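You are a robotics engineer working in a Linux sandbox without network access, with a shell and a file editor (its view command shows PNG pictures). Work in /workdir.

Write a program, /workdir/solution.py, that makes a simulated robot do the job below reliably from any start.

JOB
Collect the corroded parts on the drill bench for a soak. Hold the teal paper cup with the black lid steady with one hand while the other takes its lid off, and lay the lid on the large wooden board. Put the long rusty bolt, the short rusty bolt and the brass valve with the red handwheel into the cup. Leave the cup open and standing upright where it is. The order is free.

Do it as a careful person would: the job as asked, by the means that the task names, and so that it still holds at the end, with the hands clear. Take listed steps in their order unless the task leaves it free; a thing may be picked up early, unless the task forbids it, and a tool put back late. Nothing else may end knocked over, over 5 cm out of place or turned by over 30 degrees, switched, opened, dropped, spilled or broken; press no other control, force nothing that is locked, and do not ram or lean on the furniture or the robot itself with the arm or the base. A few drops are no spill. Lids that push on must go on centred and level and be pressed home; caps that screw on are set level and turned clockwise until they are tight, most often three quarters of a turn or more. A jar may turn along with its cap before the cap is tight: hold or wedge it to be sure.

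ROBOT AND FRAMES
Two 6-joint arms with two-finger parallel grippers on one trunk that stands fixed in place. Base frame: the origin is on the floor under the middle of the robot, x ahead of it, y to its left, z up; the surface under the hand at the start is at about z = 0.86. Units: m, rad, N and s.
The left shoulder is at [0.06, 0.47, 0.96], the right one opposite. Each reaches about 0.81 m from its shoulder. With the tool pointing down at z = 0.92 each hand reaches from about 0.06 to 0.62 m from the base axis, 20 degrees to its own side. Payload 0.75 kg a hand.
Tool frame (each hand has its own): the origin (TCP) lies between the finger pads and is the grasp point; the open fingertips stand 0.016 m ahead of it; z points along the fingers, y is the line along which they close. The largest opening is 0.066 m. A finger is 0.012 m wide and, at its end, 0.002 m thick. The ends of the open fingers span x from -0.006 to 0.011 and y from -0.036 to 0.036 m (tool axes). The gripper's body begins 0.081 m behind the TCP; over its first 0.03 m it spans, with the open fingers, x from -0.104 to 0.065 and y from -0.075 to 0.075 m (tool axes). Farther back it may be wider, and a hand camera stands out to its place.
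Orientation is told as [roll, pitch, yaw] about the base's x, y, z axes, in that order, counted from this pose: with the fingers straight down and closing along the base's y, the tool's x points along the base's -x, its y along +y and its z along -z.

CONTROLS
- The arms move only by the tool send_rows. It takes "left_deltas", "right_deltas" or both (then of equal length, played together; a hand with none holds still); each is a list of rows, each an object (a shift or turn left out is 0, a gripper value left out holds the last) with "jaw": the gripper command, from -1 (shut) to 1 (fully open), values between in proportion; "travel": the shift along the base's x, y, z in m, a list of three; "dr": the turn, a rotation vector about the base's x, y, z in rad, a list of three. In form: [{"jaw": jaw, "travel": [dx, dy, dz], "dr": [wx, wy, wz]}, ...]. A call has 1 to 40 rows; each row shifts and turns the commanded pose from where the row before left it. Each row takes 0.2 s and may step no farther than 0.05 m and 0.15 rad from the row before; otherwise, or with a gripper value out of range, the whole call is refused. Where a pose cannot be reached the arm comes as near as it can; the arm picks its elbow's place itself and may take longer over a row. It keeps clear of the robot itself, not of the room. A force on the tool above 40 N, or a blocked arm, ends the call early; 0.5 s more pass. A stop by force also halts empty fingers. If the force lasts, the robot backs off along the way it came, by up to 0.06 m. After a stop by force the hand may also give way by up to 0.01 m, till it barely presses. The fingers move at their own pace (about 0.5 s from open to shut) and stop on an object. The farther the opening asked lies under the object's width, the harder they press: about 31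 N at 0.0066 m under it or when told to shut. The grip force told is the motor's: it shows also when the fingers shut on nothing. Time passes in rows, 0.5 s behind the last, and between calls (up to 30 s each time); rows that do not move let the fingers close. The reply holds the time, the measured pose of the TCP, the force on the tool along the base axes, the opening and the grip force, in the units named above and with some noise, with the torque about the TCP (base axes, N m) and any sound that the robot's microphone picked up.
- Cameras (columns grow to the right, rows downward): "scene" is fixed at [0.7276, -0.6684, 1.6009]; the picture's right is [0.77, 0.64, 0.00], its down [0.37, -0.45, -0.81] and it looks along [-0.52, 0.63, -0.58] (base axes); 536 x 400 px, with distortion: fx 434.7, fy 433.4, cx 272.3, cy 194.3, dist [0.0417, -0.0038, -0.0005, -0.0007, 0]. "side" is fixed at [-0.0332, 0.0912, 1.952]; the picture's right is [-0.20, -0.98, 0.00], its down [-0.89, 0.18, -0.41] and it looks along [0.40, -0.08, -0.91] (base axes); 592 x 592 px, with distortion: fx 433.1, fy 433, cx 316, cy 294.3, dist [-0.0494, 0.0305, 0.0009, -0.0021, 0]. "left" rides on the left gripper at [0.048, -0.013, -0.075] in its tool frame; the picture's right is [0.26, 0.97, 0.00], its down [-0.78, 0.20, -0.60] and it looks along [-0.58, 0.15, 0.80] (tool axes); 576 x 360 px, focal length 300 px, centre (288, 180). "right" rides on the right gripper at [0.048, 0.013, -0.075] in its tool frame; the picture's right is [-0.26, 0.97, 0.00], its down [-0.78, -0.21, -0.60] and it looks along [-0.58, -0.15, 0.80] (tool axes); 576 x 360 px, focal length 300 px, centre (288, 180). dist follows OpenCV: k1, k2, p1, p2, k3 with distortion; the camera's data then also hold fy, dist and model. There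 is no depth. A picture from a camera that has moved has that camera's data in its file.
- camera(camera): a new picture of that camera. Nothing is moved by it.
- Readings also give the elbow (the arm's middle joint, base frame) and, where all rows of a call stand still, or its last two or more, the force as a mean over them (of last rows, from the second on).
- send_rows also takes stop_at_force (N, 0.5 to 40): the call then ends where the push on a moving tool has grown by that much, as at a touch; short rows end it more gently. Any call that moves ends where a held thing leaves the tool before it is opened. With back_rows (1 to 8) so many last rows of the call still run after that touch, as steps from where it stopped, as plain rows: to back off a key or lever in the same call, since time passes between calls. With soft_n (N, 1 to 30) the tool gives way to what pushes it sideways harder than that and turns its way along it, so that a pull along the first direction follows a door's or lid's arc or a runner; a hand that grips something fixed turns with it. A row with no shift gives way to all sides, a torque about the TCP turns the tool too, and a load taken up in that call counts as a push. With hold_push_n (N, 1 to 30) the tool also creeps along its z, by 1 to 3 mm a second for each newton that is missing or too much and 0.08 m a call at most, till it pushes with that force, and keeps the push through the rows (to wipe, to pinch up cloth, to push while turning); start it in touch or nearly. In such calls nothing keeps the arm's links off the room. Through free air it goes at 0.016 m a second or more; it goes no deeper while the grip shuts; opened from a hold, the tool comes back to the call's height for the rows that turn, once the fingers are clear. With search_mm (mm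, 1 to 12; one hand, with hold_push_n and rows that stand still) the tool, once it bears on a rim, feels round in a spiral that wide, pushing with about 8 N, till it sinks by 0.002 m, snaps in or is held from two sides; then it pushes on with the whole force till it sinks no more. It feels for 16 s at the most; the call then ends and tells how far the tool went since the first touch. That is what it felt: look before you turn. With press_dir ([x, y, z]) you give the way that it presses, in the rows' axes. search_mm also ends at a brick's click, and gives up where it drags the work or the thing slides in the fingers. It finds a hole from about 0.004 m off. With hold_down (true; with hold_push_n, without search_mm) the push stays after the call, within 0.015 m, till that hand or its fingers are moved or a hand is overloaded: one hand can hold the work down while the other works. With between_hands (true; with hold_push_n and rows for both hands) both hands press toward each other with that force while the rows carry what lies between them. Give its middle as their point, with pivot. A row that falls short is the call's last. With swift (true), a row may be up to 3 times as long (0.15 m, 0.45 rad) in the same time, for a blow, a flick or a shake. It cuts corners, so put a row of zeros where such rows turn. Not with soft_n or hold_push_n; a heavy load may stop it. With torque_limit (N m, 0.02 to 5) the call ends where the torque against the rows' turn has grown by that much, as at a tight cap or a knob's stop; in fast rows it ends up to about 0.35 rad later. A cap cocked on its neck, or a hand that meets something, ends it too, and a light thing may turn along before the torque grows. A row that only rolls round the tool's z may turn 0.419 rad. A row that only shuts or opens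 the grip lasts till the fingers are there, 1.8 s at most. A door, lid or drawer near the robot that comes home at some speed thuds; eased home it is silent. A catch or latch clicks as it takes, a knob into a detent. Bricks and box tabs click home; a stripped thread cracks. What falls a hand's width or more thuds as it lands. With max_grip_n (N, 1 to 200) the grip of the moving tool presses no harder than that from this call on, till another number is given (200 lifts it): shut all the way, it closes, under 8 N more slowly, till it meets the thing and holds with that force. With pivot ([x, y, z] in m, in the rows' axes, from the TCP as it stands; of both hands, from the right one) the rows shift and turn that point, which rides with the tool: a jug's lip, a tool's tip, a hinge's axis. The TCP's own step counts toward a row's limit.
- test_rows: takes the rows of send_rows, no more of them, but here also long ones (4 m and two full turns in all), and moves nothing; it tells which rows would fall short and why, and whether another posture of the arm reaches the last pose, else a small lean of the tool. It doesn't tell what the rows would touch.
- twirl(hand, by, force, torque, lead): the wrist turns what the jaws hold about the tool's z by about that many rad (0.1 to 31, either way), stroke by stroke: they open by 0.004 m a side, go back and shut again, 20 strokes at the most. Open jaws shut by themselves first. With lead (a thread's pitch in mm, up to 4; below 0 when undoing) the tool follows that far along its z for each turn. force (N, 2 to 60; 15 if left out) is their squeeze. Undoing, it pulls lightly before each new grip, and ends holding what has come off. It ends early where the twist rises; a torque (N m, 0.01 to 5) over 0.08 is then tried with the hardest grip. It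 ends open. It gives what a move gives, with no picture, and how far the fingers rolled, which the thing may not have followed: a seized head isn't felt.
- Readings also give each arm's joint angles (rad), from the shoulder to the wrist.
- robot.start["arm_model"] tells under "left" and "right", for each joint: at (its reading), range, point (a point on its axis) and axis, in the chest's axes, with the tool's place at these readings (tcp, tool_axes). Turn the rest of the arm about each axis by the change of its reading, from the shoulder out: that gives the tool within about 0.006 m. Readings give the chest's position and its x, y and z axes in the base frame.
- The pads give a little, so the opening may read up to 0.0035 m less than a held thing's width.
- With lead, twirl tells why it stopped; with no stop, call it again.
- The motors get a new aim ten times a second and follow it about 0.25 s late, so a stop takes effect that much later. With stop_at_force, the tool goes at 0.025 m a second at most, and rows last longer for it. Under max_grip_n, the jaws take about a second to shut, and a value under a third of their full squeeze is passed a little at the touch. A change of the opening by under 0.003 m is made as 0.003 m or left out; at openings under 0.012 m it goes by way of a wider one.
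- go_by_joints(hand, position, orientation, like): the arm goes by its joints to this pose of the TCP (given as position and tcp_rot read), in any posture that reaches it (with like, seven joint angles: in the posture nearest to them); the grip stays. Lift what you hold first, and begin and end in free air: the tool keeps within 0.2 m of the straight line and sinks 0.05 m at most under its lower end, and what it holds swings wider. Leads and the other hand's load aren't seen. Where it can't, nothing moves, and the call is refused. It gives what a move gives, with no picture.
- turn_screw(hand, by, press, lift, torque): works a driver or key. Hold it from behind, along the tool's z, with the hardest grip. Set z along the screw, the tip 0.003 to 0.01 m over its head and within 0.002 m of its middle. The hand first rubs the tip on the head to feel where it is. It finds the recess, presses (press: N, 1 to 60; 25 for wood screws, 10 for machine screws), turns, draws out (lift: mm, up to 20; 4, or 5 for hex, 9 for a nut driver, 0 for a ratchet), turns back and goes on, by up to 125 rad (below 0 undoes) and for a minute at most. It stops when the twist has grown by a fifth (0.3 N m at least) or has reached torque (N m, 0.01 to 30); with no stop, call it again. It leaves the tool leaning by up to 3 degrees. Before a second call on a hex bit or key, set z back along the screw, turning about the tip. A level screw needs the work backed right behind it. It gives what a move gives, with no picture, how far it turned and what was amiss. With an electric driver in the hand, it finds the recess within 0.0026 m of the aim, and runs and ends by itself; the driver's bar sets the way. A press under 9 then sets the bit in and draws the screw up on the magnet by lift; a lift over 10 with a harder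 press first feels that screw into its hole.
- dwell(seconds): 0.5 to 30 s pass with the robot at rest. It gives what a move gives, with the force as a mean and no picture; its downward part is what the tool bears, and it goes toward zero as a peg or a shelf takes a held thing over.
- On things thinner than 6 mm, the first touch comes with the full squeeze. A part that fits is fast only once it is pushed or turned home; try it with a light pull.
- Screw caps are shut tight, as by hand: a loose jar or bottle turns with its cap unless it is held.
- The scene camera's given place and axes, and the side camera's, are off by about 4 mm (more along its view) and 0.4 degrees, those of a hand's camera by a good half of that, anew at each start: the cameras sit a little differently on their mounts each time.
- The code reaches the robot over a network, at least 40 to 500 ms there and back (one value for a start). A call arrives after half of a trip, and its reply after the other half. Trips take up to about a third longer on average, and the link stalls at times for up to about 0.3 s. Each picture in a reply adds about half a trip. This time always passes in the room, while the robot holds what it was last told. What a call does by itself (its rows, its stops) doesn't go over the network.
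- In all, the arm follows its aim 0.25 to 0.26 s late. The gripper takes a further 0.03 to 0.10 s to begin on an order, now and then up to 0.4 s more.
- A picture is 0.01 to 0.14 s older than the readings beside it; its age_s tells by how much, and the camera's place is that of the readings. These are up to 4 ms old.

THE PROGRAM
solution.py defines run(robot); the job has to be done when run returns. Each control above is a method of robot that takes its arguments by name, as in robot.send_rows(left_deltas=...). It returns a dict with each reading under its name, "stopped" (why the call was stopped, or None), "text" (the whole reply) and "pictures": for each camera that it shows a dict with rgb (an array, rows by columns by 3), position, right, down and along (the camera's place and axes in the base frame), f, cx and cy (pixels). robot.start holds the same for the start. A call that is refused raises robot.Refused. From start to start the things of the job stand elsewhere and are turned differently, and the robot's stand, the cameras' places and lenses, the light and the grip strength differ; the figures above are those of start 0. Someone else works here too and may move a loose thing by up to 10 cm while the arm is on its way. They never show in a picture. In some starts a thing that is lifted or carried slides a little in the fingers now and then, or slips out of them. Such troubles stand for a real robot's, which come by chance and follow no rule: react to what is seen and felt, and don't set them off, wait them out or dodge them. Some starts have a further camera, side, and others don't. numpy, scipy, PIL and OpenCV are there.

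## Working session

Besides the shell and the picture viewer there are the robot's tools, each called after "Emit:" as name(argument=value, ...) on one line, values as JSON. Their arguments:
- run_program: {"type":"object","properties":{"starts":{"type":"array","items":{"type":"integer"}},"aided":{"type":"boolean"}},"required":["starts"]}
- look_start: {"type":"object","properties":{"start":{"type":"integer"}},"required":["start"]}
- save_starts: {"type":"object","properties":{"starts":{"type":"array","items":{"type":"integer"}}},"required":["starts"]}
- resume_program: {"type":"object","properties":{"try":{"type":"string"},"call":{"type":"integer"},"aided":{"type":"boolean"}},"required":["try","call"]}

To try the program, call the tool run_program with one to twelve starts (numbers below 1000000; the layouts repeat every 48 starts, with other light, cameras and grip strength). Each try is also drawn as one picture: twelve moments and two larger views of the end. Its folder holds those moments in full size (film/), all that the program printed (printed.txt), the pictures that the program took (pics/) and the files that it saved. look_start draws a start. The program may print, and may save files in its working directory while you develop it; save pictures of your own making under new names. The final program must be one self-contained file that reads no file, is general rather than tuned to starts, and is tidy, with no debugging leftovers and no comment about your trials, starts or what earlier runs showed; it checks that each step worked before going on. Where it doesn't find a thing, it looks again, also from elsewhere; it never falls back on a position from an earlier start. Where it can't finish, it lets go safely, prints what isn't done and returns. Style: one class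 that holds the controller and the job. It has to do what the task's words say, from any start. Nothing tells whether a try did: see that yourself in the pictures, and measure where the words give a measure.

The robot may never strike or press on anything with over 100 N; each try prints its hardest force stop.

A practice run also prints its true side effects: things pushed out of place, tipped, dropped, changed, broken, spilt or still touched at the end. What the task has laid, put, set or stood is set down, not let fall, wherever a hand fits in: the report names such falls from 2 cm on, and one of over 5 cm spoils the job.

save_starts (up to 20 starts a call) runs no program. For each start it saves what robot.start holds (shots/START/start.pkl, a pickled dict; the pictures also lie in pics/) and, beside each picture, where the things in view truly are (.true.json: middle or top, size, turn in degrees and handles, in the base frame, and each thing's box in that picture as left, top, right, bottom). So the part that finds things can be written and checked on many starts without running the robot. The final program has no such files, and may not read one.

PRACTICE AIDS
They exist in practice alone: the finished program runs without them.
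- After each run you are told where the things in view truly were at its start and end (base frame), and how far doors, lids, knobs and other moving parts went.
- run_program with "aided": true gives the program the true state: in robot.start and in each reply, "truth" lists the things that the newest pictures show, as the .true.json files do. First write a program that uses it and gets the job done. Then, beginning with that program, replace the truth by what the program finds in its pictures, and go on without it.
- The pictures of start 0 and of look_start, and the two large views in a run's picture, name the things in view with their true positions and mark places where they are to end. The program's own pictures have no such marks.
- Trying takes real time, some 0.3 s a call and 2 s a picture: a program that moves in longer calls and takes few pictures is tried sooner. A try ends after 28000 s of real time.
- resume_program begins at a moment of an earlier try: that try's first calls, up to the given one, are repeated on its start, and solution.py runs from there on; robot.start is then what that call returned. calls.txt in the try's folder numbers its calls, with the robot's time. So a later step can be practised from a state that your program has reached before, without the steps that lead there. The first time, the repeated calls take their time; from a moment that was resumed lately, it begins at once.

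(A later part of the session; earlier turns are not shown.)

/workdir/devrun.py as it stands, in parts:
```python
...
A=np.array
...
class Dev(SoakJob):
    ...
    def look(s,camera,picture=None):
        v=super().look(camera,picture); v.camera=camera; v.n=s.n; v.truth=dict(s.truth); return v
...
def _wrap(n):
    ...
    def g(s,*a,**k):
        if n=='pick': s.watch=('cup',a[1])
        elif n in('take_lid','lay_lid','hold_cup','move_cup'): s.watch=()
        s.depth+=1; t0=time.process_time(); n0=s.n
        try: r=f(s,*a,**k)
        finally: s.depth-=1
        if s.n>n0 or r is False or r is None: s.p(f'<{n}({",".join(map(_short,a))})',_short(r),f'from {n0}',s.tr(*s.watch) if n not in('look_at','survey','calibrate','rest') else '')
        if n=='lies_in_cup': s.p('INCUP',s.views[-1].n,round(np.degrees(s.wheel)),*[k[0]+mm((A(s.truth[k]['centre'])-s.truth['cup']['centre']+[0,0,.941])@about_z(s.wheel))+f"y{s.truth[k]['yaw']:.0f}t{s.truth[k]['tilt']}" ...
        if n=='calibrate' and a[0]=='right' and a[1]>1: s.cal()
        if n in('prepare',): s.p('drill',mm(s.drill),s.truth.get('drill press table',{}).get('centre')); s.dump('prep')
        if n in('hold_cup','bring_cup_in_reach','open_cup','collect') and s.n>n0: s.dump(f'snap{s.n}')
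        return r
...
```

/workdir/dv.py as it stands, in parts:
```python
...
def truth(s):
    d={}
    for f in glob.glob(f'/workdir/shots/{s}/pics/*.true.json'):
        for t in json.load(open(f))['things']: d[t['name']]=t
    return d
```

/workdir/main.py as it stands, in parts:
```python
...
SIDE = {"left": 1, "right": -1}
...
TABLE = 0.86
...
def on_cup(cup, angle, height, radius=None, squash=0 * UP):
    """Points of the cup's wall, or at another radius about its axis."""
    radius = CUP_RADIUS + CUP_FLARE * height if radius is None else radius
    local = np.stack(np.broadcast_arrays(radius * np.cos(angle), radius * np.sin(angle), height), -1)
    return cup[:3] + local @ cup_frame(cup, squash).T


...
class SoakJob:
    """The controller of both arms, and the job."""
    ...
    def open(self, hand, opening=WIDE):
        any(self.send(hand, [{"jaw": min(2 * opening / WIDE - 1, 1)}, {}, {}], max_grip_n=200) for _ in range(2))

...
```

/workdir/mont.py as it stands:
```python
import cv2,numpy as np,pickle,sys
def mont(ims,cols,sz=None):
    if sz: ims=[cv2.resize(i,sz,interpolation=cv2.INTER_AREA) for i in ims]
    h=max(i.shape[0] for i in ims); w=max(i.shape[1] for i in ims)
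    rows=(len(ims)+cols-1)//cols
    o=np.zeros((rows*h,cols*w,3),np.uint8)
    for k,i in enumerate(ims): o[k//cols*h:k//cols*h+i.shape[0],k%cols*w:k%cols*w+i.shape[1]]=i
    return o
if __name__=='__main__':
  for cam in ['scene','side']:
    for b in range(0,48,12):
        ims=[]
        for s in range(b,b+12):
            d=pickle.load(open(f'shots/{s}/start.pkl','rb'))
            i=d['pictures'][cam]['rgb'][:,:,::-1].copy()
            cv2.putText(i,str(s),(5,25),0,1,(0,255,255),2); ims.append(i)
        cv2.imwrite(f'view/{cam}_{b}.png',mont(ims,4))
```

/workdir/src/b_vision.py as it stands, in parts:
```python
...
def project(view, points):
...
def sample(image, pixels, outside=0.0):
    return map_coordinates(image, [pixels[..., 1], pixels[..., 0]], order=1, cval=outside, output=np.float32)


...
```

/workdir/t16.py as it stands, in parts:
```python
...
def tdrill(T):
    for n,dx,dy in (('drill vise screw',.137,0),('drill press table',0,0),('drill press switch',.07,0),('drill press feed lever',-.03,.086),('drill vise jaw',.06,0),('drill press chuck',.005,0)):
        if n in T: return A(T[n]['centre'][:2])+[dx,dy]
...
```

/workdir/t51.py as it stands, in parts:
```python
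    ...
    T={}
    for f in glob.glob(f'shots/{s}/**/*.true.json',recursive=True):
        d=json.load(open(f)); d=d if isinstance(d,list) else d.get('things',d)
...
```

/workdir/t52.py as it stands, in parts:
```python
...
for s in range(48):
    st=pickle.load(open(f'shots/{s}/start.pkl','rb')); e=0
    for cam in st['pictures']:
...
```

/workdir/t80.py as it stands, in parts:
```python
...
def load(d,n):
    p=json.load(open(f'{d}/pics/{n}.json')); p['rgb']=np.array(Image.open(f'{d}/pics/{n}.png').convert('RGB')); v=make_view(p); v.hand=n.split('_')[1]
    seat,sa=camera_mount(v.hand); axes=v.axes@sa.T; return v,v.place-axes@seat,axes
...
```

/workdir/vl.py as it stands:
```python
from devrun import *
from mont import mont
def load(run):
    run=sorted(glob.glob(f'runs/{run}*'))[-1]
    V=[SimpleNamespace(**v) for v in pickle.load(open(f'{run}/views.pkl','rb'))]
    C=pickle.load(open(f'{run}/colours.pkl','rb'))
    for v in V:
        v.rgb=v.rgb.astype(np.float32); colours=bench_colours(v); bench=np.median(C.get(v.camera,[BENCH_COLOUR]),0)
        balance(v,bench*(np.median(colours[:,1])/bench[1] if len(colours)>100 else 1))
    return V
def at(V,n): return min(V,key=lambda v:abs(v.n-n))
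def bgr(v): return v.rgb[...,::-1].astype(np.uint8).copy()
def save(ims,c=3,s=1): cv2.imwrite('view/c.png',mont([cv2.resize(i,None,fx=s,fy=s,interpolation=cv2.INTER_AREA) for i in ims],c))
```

```bash
cd /workdir && r=runs/075_start233; grep -E "EASED|<pick|SLID|hover|letgo|opened|<free_from|NOTE|INCUP|END|shows|<collect|<survey|<move_cup|<hand_for" $r/log.txt | sed -E 's/  +/ /g' | cut -c1-190 | awk '/EASED/{f=1} f' | head -90
```

```text
178 255 EASED r [387,-326,971] F [ 4. 1. -8.] op 0.0272 27.6 cup[384,166,941]y80t0 valve[405,-329,921]y78t90
181 262 NOTE send_rows stopped in row 11 (right hand): the held thing lef ['heard: thud']
189 285 <free_from_part() True from 188 cup[397,158,944]y85t7 valve[397,160,919]y-18t78
246 345 <survey(['valve'],[387,-303]) False from 189 
251 352 shows right 1 0 [-27,-90,141] cold 0.09
251 352 INCUP 251 0 v[0,1,911]y-19t78
251 352 <collect(valve) True from 128 cup[397,158,944]y85t8 valve[397,159,914]y-19t78
270 382 <pick(right,long bolt) {end=0.00 roll=0.00 tilt=0.25 lean=0.00} from 251 cup[397,158,944]y85t7 long bolt[487,-136,956]y82t2
279 395 hover long bolt 5 dip 17.0 q [51. 47. 21.] F 16.0
282 401 NOTE send_rows stopped in row 1 (left hand): the held thing left []
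288 408 SLID long bolt 40 dip 54.0 q [48. 37. 25.] F 9.0
293 417 hover long bolt 2 dip 53.0 q [100. -74. 34.] F 17.0
294 421 letgo r [471,-96,880] F [1. 2. 6.] op 0.0095 28.1 cup[414,145,941]y117t0 long bolt[491,-92,873]y12t30
295 422 opened r [471,-96,878] F [0. 0. 4.] op 0.0661 0.1 cup[414,145,941]y117t0 long bolt[491,-86,868]y10t60
297 426 <free_from_part() True from 288 cup[414,145,941]y117t0 long bolt[491,-86,868]y10t60
303 431 <survey(['long bolt'],[499,-97]) True from 297 
318 454 <pick(right,long bolt) {end=0.00 roll=0.00 tilt=0.25 lean=0.00} from 303 cup[414,145,941]y117t0 long bolt[460,-112,956]y11t59
325 464 hover long bolt 5 dip 19.0 q [51. 46. 21.] F 9.0
326 468 letgo r [384,177,1033] F [2. 1. 4.] op 0.011 28.4 cup[414,145,941]y117t0 long bolt[389,188,1022]y75t91
327 469 opened r [384,177,1032] F [-3. -2. 3.] op 0.034 0.0 cup[414,145,941]y116t0 long bolt[394,226,868]y-94t177
329 473 <free_from_part() True from 328 cup[413,144,941]y116t0 long bolt[394,226,868]y-94t177
333 478 shows right 0 1 [-29,-90,142] cold 0.09
333 478 INCUP 333 0 v[3,2,910]y26t85 l[-19,82,868]y-94t177
333 478 <collect(long bolt) True from 251 cup[413,144,941]y116t0 long bolt[394,226,868]y-94t177
351 509 <pick(right,short bolt) {end=3.14 roll=3.14 tilt=0.25 lean=0.00} from 333 cup[413,144,941]y116t0 short bolt[355,-125,955]y45t3
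360 521 hover short bolt 3 dip 13.0 q [61. 73. 34.] F 24.0
361 524 letgo r [385,138,1036] F [2. 1. 4.] op 0.0108 28.0 cup[413,144,941]y116t0 short bolt[388,149,1030]y77t86
362 526 opened r [385,139,1036] F [2. 1. 5.] op 0.0338 0.0 cup[411,145,941]y113t0 short bolt[398,156,905]y77t90
364 530 <free_from_part() True from 363 cup[411,145,941]y113t0 short bolt[398,156,905]y61t90
370 539 shows right 0 1 [-28,-90,140] cold 0.09
393 571 shows left 1 1 [-5,29,159] cold 0.03
404 584 shows left 1 1 [-56,27,155] cold 0.1
417 599 shows left 1 1 [-5,30,159] cold 0.03
417 599 INCUP 411 0 v[3,1,910]y23t85 l[-11,89,868]y-89t177 s[-13,11,905]y62t90
487 679 <survey(['short bolt'],[317,-133]) False from 417 
500 695 shows left 1 1 [-5,29,160] cold 0.03
515 713 shows left 1 1 [-55,27,154] cold 0.05
528 729 shows left 1 1 [-5,30,159] cold 0.02
541 744 shows left 1 1 [-4,29,160] cold 0.01
541 744 INCUP 535 0 v[3,1,910]y23t85 l[-11,89,868]y-89t177 s[-13,11,905]y62t90
541 744 <collect(short bolt) False from 333 cup[411,145,941]y113t0 short bolt[398,156,905]y62t90
609 823 <survey(['short bolt'],None) False from 541 
622 839 shows left 1 1 [-5,30,159] cold 0.01
639 860 shows left 1 1 [-4,30,159] cold 0.02
652 876 shows left 1 1 [-4,30,159] cold 0.01
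665 892 shows left 1 1 [-5,29,160] cold 0.03
665 892 INCUP 659 0 v[3,1,910]y23t85 l[-11,89,868]y-89t177 s[-13,11,905]y62t90
665 892 <collect(short bolt) False from 541 cup[411,145,941]y113t0 short bolt[398,156,905]y62t90
701 936 <move_cup([array([0.3801, 0.1651])]) True from 686 cup[386,164,941]y112t0 lid[557,-257,898]y7t0
714 953 END ['short bolt'] cpu60 cup[386,164,941]y113t0 lid[557,-257,898]y7t0 valve[389,165,910]y23t85 long bolt[397,250,868]y-94t177 short bolt[373,175,905]y75t90
```

```bash
cd /workdir && grep -E "drill|<prepare" runs/075_start173/log.txt | cut -c1-200; for r in runs/07[1-5]*; do grep -hE " drill " $r/log.txt | sed -E "s/^.* drill //; s|^|${r:5} |"; done | python -c "
import sys,re
for l in sys.stdin:
    n=[float(x) for x in re.findall(r'-?[\d.]+',l[l.index(' '):])]
    print(l.split()[0],len(n),n[:2],n[3:5],n[6:8]) if len(n)>3 else print(l.strip())
" | head -70; ls runs/075_start173/pics | head -30
```

```text
139   223 <prepare() True from 0 cup[498,135,941]y93t0 lid[498,135,1032]y93t0
139   223 drill [540,490,0,670,500,0] [0.54, 0.505, 1.041]
071_start145 9 [530.0, 670.0] [570.0, 820.0] [0.54, 0.705]
071_start148 9 [590.0, 440.0] [590.0, 460.0] [0.59, 0.455]
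071_start150 9 [600.0, 560.0] [600.0, 560.0] [0.59, 0.555]
071_start152 9 [540.0, 500.0] [540.0, 510.0] [0.54, 0.505]
071_start155 9 [650.0, 600.0] [650.0, 600.0] [0.64, 0.605]
072_start156 9 [550.0, 500.0] [550.0, 500.0] [0.54, 0.505]
072_start157 9 [600.0, 500.0] [600.0, 500.0] [0.59, 0.505]
072_start158 9 [550.0, 710.0] [560.0, 710.0] [0.54, 0.705]
072_start159 9 [530.0, 560.0] [530.0, 560.0] [0.54, 0.555]
072_start160 9 [590.0, 450.0] [600.0, 450.0] [0.59, 0.455]
072_start161 9 [550.0, 500.0] [550.0, 500.0] [0.54, 0.505]
072_start162 9 [600.0, 500.0] [600.0, 500.0] [0.59, 0.505]
072_start163 9 [590.0, 550.0] [600.0, 560.0] [0.59, 0.555]
072_start164 9 [550.0, 500.0] [550.0, 500.0] [0.54, 0.505]
072_start165 9 [600.0, 450.0] [600.0, 450.0] [0.59, 0.455]
072_start166 9 [590.0, 510.0] [590.0, 510.0] [0.59, 0.505]
072_start167 9 [610.0, 450.0] [610.0, 450.0] [0.59, 0.455]
074_start1040 9 [540.0, 500.0] [540.0, 500.0] [0.54, 0.505]
074_start226 9 [550.0, 510.0] [550.0, 510.0] [0.54, 0.505]
074_start227 9 [590.0, 350.0] [590.0, 360.0] [0.59, 0.355]
074_start228 9 [640.0, 490.0] [650.0, 500.0] [0.64, 0.505]
074_start229 9 [550.0, 550.0] [550.0, 550.0] [0.54, 0.555]
074_start230 9 [540.0, 500.0] [550.0, 510.0] [0.54, 0.505]
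074_start231 9 [590.0, 500.0] [600.0, 510.0] [0.59, 0.505]
074_start232 9 [590.0, 510.0] [590.0, 510.0] [0.59, 0.505]
074_start233 9 [540.0, 300.0] [540.0, 300.0] [0.54, 0.305]
074_start234 9 [550.0, 500.0] [550.0, 500.0] [0.54, 0.505]
074_start235 9 [590.0, 500.0] [600.0, 500.0] [0.59, 0.505]
074_start236 9 [540.0, 400.0] [540.0, 410.0] [0.54, 0.405]
075_start168 9 [550.0, 400.0] [550.0, 410.0] [0.54, 0.405]
075_start169 9 [540.0, 310.0] [540.0, 310.0] [0.54, 0.305]
075_start170 9 [540.0, 450.0] [550.0, 460.0] [0.54, 0.455]
075_start171 9 [550.0, 510.0] [550.0, 510.0] [0.54, 0.505]
075_start172 9 [580.0, 510.0] [580.0, 510.0] [0.59, 0.505]
075_start173 9 [540.0, 490.0] [670.0, 500.0] [0.54, 0.505]
075_start174 9 [540.0, 450.0] [550.0, 460.0] [0.54, 0.455]
075_start175 9 [590.0, 450.0] [600.0, 460.0] [0.59, 0.455]
075_start226 9 [550.0, 510.0] [550.0, 510.0] [0.54, 0.505]
075_start228 9 [640.0, 490.0] [650.0, 500.0] [0.64, 0.505]
075_start233 9 [540.0, 300.0] [540.0, 300.0] [0.54, 0.305]
075_start235 9 [590.0, 500.0] [600.0, 500.0] [0.59, 0.505]
000_left.json
000_left.png
000_right.json
000_right.png
000_scene.json
000_scene.png
000_side.json
000_side.png
007_left.json
007_left.png
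016_left.json
016_left.png
023_left.json
023_left.png
027_left.json
027_left.png
039_right.json
039_right.png
045_right.json
045_right.png
051_right.json
051_right.png
058_right.json
058_right.png
059_scene.json
059_scene.png
060_side.json
060_side.png
065_right.json
065_right.pnggrep: runs/073_start1032/log.txt: No such file or directory
grep: runs/073_start1033/log.txt: No such file or directory
grep: runs/073_start1034/log.txt: No such file or directory
grep: runs/073_start1035/log.txt: No such file or directory
grep: runs/073_start1036/log.txt: No such file or directory
grep: runs/073_start1037/log.txt: No such file or directory
grep: runs/073_start1038/log.txt: No such file or directory
grep: runs/073_start1039/log.txt: No such file or directory
grep: runs/073_start1040/log.txt: No such file or directory
grep: runs/073_start1041/log.txt: No such file or directory
```

```bash
cd /workdir && python - <<'E'
import cv2,glob
from mont import mont
d='runs/075_start173/pics/'
fs=sorted(glob.glob(d+'*.png'))
sel=[f for f in fs if int(f.split('/')[-1][:3])<=58]
print([f.split('/')[-1] for f in sel])
ims=[cv2.resize(cv2.imread(f),(460,330)) for f in sel]
cv2.imwrite('view/c.png',mont(ims,4))
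E
```

```text
['000_left.png', '000_right.png', '000_scene.png', '000_side.png', '007_left.png', '016_left.png', '023_left.png', '027_left.png', '039_right.png', '045_right.png', '051_right.png', '058_right.png']
```

View /workdir/view/c.png

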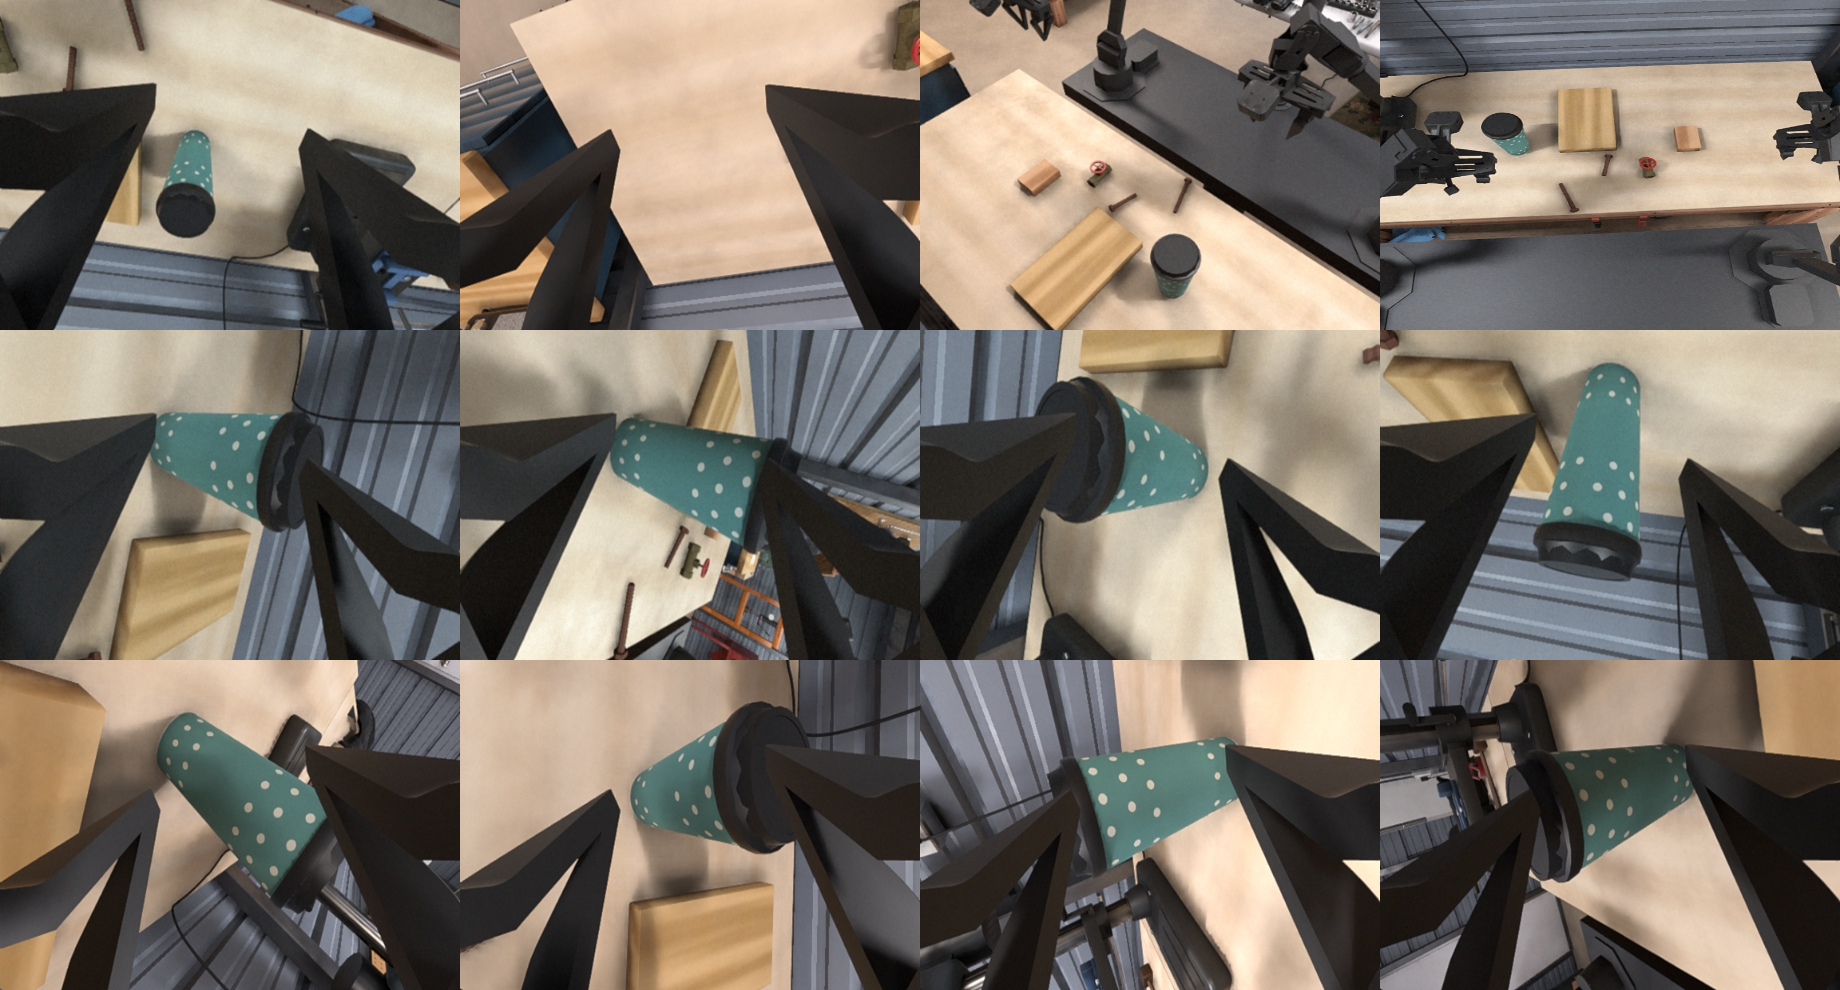

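```bash
cd /workdir && ls shots | wc -l && sed -n 1,75p src/b_vision.py
```

```text
48
# ------------------------------------------------------------------------------------ pictures

def make_view(picture):
    left, _, right = np.linalg.svd(np.array([picture["right"], picture["down"], picture["along"]], float).T)
    rgb = np.asarray(picture["rgb"], np.float32)
    fx, fy = picture["f"], picture.get("fy", picture["f"])
    lens = [[fx, 0, picture["cx"] - 0.5], [0, fy, picture["cy"] - 0.5], [0, 0, 1]]
    return SimpleNamespace(rgb=rgb, place=np.array(picture["position"], float), axes=left @ right,
                           lens=np.array(lens, float), dist=np.array(picture.get("dist", np.zeros(5)), float),
                           hidden=np.zeros(rgb.shape[:2], np.uint8), hand=None, read_q=None, squash=0 * UP, edge=0.0)


def project(view, points):
    local = (points - view.place) @ view.axes
    x, y = np.moveaxis(local[..., :2] / np.maximum(local[..., 2:], 1e-3), -1, 0)
    k1, k2, p1, p2, k3 = view.dist
    r = np.minimum(x * x + y * y, 2.0)
    gain = 1 + r * (k1 + r * (k2 + r * k3))
    bent = np.stack([x * gain + 2 * p1 * x * y + p2 * (r + 2 * x * x),
                     y * gain + 2 * p2 * x * y + p1 * (r + 2 * y * y)], -1)
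    return np.clip(bent * np.diag(view.lens)[:2] + view.lens[:2, 2], -5000, 5000)


def depth_in(view, points):
    return (points - view.place) @ view.axes[:, 2]


def in_picture(view, point):
    pixel = project(view, point)
    return depth_in(view, point) > 0.05 and np.all((pixel > 0) & (pixel < view.hidden.shape[::-1]))


def rays(view, pixels):
    flat = cv2.undistortPoints(np.array(pixels, float).reshape(-1, 1, 2), view.lens, view.dist)[:, 0]
    return unit(np.c_[flat, np.ones(len(flat))] @ view.axes.T)


def at_height(view, pixels, height):
    """Where the rays of these pixels meet a level plane."""
    along = rays(view, pixels)
    return view.place + along * (height - view.place[2]) / along[:, 2:]


def sample(image, pixels, outside=0.0):
    return map_coordinates(image, [pixels[..., 1], pixels[..., 0]], order=1, cval=outside, output=np.float32)


def paint_hull(mask, pixels, value=1):
    cv2.fillConvexPoly(mask, cv2.convexHull(np.round(pixels).astype(np.int32).reshape(-1, 2)), value)
    return mask


def paint_arm(view, balls):
    """Marks what an arm hides in a view."""
    balls = balls[depth_in(view, balls[:, :3]) > 0.03]
    sizes = (balls[:, 3] + 0.018) * view.lens[0, 0] / depth_in(view, balls[:, :3])
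    for middle, size in zip(project(view, balls[:, :3]), sizes):
        cv2.circle(view.hidden, (int(middle[0]), int(middle[1])), int(size), 1, -1)


def grown(mask, pixels):
    return cv2.dilate(mask.astype(np.uint8), np.ones((2 * pixels + 1,) * 2, np.uint8)) > 0


def finger_edge_shifts(view):
    """How far each end of the four finger edges lies from its nominal place (px; nan if unclear)."""
    brightness = view.rgb.max(2)[:, ::-SIDE[view.hand]] + 25
    along, across = np.linspace(0, 1, 30), np.arange(-22, 22.1, 0.25)
    shifts = np.full((len(FINGER_EDGES), 2), np.nan)
    for i, (first, last, side) in enumerate(FINGER_EDGES):
        line = np.linspace(first[:2], last[:2], len(along))
        outward = side * unit(line[-1] - line[0]) @ [[0, 1], [-1, 0]]
        profile = sample(brightness, line[:, None] + across[:, None] * outward, 255)
        rise = profile[:, 8:] / profile[:, :-8]
        clear = rise.max(1) > 1.65
```

```bash
cd /workdir && sed -n 75,125p src/b_vision.py; cat > t89.py <<'E'
from devrun import *
import json
EDGES=np.arange(0.15,0.45,0.005)
def edge_evidence(view):
    points=np.stack(np.broadcast_arrays(EDGES[:,None],np.arange(-0.6,0.6,0.01),TABLE),-1)
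    pixels=project(view,points)
    votes=sample((2.0*view.bench-1)*(view.hidden==0),pixels).sum(1)
    return np.convolve(votes,np.repeat([1,0,-1],[6,1,6]),'same')
class FakeRobot:
    class Refused(Exception): pass
for d in sorted(glob.glob('shots/*'),key=lambda s:int(s[6:])):
    st=pickle.load(open(d+'/start.pkl','rb')); R=FakeRobot(); R.start=st; j=SoakJob(R)
    T={}
    for f in glob.glob(d+'/**/*.true.json',recursive=True):
        x=json.load(open(f)); x=x if isinstance(x,list) else x.get('things',x)
        for t in x: T[t['name']]=t
    tx=[t['centre'][0]-o for n,o in(('drill press table',0),('drill vise jaw',-.06),('drill press chuck',-.005)) for t in [T.get(n)] if t]
    ev={c:edge_evidence(j.look(c,st['pictures'][c])) for c in j.cameras+list(SIDE)}
    tot=sum(ev[c] for c in j.cameras)
    print(d[6:],round(tx[0]-.3,3) if tx else None,'->',EDGES[tot.argmax()].round(3),{c:(float(EDGES[e.argmax()].round(3)),int(e.max())) for c,e in ev.items()})
E
python t89.py
```

```text
        clear = rise.max(1) > 1.65
        if clear.sum() < 20:
            continue
        near = np.abs(np.arange(len(across) - 1) - rise.argmax(1)[:, None] - 4) < 12
        weight = np.maximum(np.diff(profile), 0) ** 2 * near + 1e-9
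        found = weight @ (across[:-1] + 0.125) / weight.sum(1)
        fit = np.polyfit(along[clear], found[clear], 1)
        if np.std((found - np.polyval(fit, along))[clear]) < 0.4:
            shifts[i] = np.polyval(fit, [0, 1])
    return shifts.ravel()


def finger_edge_slopes(hand, focal=300.0):
    """How those shifts follow the camera's shift and turn on its mount."""
    rows = []
    for first, last, side in FINGER_EDGES:
        outward = side * unit(np.subtract(last, first)[:2]) @ [[0, 1], [-1, 0]]
        for column, row, y in (first, last):
            ray = np.array([(column - 287.5) / focal, (row - 179.5) / focal, 1])
            depth = (y - CAMERA_PLACE[1]) / (CAMERA_AXES @ ray)[1]
            mirror = [-SIDE[hand], 1, 1]
            by_shift = -focal / depth * np.append(outward, -outward @ ray[:2]) * mirror
            rows.append(np.r_[by_shift, np.cross(ray * depth * mirror, by_shift)])
    return np.array(rows)


def bench_colours(view):
    """The colours of the well lit parts of the bench top in a view."""
    pixels = project(view, MAP[27:150:3, 25:350:3].reshape(-1, 3))
    colours = np.stack([sample(channel, pixels) for channel in cv2.split(view.rgb)], -1)
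    colours = colours[(sample(view.hidden, pixels, 1) < 0.5) & (colours[:, 0] > 1.02 * colours[:, 2] + 5)]
    return colours[colours[:, 1] > 0.65 * np.percentile(colours[:, 1], 85)] if len(colours) else colours


def balance(view, bench):
    """Adds masks of colours to a view; they go by log ratios to the bench's colour."""
    red, light, blue = cv2.split(np.log(cv2.GaussianBlur(view.rgb, (0, 0), 0.7) / np.float32(bench) + 0.02))
    red, blue = red - light, blue - light
    warmth, hue = red - blue, red + blue
    view.light, view.red, view.blue = light, red, blue
    view.teal = (red < -0.24) & (blue < -0.5 * red + 0.03) & (blue > -0.2)
    view.bench = (warmth < 0.15) & (light > -0.7) & ((warmth > -0.17) | (light > -0.1)) & ~view.teal
    view.wood = (warmth > 0.17) & (hue < 0.2) & ~view.teal
    view.cold = (warmth < -0.18) & ~view.teal
    view.grey = (warmth < 0.05) & ~view.bench & ~view.teal
    view.brown = (warmth > 0.12) & (hue > 0.03) & (red < 0.5)
    view.rust = view.brown & (light < -0.45)
    view.brass = (warmth > 0.1) & (light < -0.35) & (hue < 0.03) & ~view.teal
    view.wheel = (red > 0.45) & (hue > 0.4)


0 0.29 -> 0.285 {'scene': (0.23, 880), 'side': (0.285, 1435), 'left': (0.295, 171), 'right': (0.31, 207)}
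1 None -> 0.24 {'scene': (0.245, 774), 'side': (0.205, 476), 'left': (0.22, 122), 'right': (0.33, 77)}
2 0.29 -> 0.29 {'scene': (0.29, 1159), 'side': (0.29, 1406), 'left': (0.3, 167), 'right': (0.295, 182)}
3 0.24 -> 0.235 {'scene': (0.235, 908), 'side': (0.23, 549), 'left': (0.315, 82), 'right': (0.235, 171)}
4 0.29 -> 0.275 {'scene': (0.275, 1128), 'side': (0.185, 595), 'left': (0.3, 170), 'right': (0.31, 188)}
5 0.24 -> 0.23 {'scene': (0.23, 801), 'side': (0.185, 420), 'left': (0.36, 150), 'right': (0.29, 79)}
6 0.29 -> 0.29 {'scene': (0.29, 930), 'side': (0.195, 819), 'left': (0.305, 212), 'right': (0.285, 127)}
7 0.29 -> 0.19 {'scene': (0.185, 850), 'side': (0.29, 426), 'left': (0.3, 198), 'right': (0.275, 221)}
8 0.24 -> 0.18 {'scene': (0.245, 789), 'side': (0.19, 740), 'left': (0.29, 80), 'right': (0.35, 103)}
9 None -> 0.245 {'scene': (0.245, 750), 'side': (0.19, 445), 'left': (0.31, 299), 'right': (0.3, 180)}
10 None -> 0.21 {'scene': (0.21, 613), 'side': (0.21, 628), 'left': (0.285, 457), 'right': (0.305, 136)}
11 None -> 0.225 {'scene': (0.225, 765), 'side': (0.195, 405), 'left': (0.335, 558), 'right': (0.345, 383)}
12 0.24 -> 0.21 {'scene': (0.215, 952), 'side': (0.195, 692), 'left': (0.33, 81), 'right': (0.35, 118)}
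13 0.29 -> 0.235 {'scene': (0.235, 973), 'side': (0.285, 549), 'left': (0.285, 133), 'right': (0.315, 286)}
14 0.24 -> 0.24 {'scene': (0.22, 728), 'side': (0.24, 1228), 'left': (0.305, 80), 'right': (0.335, 79)}
15 0.24 -> 0.245 {'scene': (0.245, 1167), 'side': (0.245, 551), 'left': (0.285, 81), 'right': (0.235, 101)}
16 0.29 -> 0.19 {'scene': (0.19, 774), 'side': (0.205, 666), 'left': (0.29, 134), 'right': (0.285, 338)}
17 0.24 -> 0.235 {'scene': (0.21, 716), 'side': (0.235, 1412), 'left': (0.265, 162), 'right': (0.28, 79)}
18 0.29 -> 0.2 {'scene': (0.205, 867), 'side': (0.185, 582), 'left': (0.3, 191), 'right': (0.305, 325)}
19 0.29 -> 0.29 {'scene': (0.175, 774), 'side': (0.21, 632), 'left': (0.3, 192), 'right': (0.295, 417)}
20 0.24 -> 0.235 {'scene': (0.23, 1006), 'side': (0.18, 638), 'left': (0.285, 80), 'right': (0.31, 81)}
21 0.29 -> 0.19 {'scene': (0.195, 817), 'side': (0.29, 920), 'left': (0.29, 139), 'right': (0.3, 187)}
22 0.29 -> 0.29 {'scene': (0.25, 767), 'side': (0.285, 1428), 'left': (0.29, 149), 'right': (0.305, 194)}
23 0.29 -> 0.3 {'scene': (0.225, 666), 'side': (0.3, 1401), 'left': (0.285, 117), 'right': (0.31, 208)}
24 0.24 -> 0.18 {'scene': (0.185, 750), 'side': (0.235, 705), 'left': (0.29, 81), 'right': (0.28, 79)}
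25 0.24 -> 0.23 {'scene': (0.23, 1185), 'side': (0.245, 541), 'left': (0.285, 80), 'right': (0.295, 143)}
26 0.24 -> 0.22 {'scene': (0.22, 1102), 'side': (0.19, 613), 'left': (0.325, 81), 'right': (0.295, 80)}
27 0.24 -> 0.235 {'scene': (0.23, 962), 'side': (0.24, 1114), 'left': (0.285, 80), 'right': (0.28, 82)}
28 0.29 -> 0.29 {'scene': (0.295, 415), 'side': (0.21, 634), 'left': (0.305, 182), 'right': (0.305, 470)}
29 0.24 -> 0.235 {'scene': (0.21, 773), 'side': (0.235, 1426), 'left': (0.285, 79), 'right': (0.3, 80)}
30 0.24 -> 0.235 {'scene': (0.225, 849), 'side': (0.24, 1212), 'left': (0.285, 81), 'right': (0.285, 144)}
31 0.29 -> 0.28 {'scene': (0.285, 1066), 'side': (0.185, 640), 'left': (0.3, 177), 'right': (0.28, 119)}
32 0.24 -> 0.235 {'scene': (0.235, 819), 'side': (0.235, 1370), 'left': (0.24, 153), 'right': (0.29, 78)}
33 0.29 -> 0.215 {'scene': (0.215, 795), 'side': (0.21, 693), 'left': (0.295, 119), 'right': (0.3, 199)}
34 0.24 -> 0.195 {'scene': (0.21, 777), 'side': (0.18, 738), 'left': (0.29, 79), 'right': (0.365, 101)}
35 0.29 -> 0.285 {'scene': (0.285, 1025), 'side': (0.19, 592), 'left': (0.315, 190), 'right': (0.295, 163)}
36 None -> 0.225 {'scene': (0.22, 718), 'side': (0.345, 654), 'left': (0.345, 932), 'right': (0.33, 291)}
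37 0.24 -> 0.245 {'scene': (0.245, 816), 'side': (0.245, 806), 'left': (0.335, 122), 'right': (0.33, 81)}
38 0.24 -> 0.24 {'scene': (0.245, 854), 'side': (0.24, 1419), 'left': (0.285, 79), 'right': (0.285, 84)}
39 0.29 -> 0.245 {'scene': (0.24, 935), 'side': (0.185, 553), 'left': (0.32, 447), 'right': (0.285, 115)}
40 0.29 -> 0.29 {'scene': (0.175, 632), 'side': (0.215, 738), 'left': (0.3, 164), 'right': (0.285, 349)}
41 0.24 -> 0.235 {'scene': (0.22, 902), 'side': (0.18, 756), 'left': (0.32, 81), 'right': (0.315, 81)}
42 0.24 -> 0.235 {'scene': (0.225, 794), 'side': (0.24, 1297), 'left': (0.285, 79), 'right': (0.3, 138)}
43 0.29 -> 0.225 {'scene': (0.225, 1047), 'side': (0.295, 637), 'left': (0.285, 97), 'right': (0.275, 635)}
44 0.24 -> 0.23 {'scene': (0.23, 983), 'side': (0.185, 713), 'left': (0.25, 345), 'right': (0.3, 79)}
45 0.24 -> 0.235 {'scene': (0.225, 1105), 'side': (0.24, 1071), 'left': (0.285, 79), 'right': (0.295, 103)}
46 0.24 -> 0.22 {'scene': (0.22, 939), 'side': (0.205, 815), 'left': (0.295, 79), 'right': (0.295, 81)}
47 0.24 -> 0.24 {'scene': (0.24, 1087), 'side': (0.195, 760), 'left': (0.3, 80), 'right': (0.33, 82)}
```

```bash
cd /workdir && cat > t90.py <<'E'
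from vl import *
ims=[]
for run in ('075_start169','075_start170','075_start171','075_start174','075_start175','075_start235','075_start168'):
    V=load(run)
    for v in V:
        if getattr(v,'tag','')=='hover':
            t=v.truth['cup']; cup=A([*t['centre'][:2],CUP_FOOT,0,0]); im=bgr(v)
            cv2.polylines(im,[np.round(project(v,on_cup(cup,np.arange(24)*np.pi/12,CUP_RIM,.044))).astype(np.int32)],True,(0,255,0),1)
            ims.append(im)
print(len(ims)); save(ims[:12],3,0.8)
E
python t90.py
```

```text
23
```

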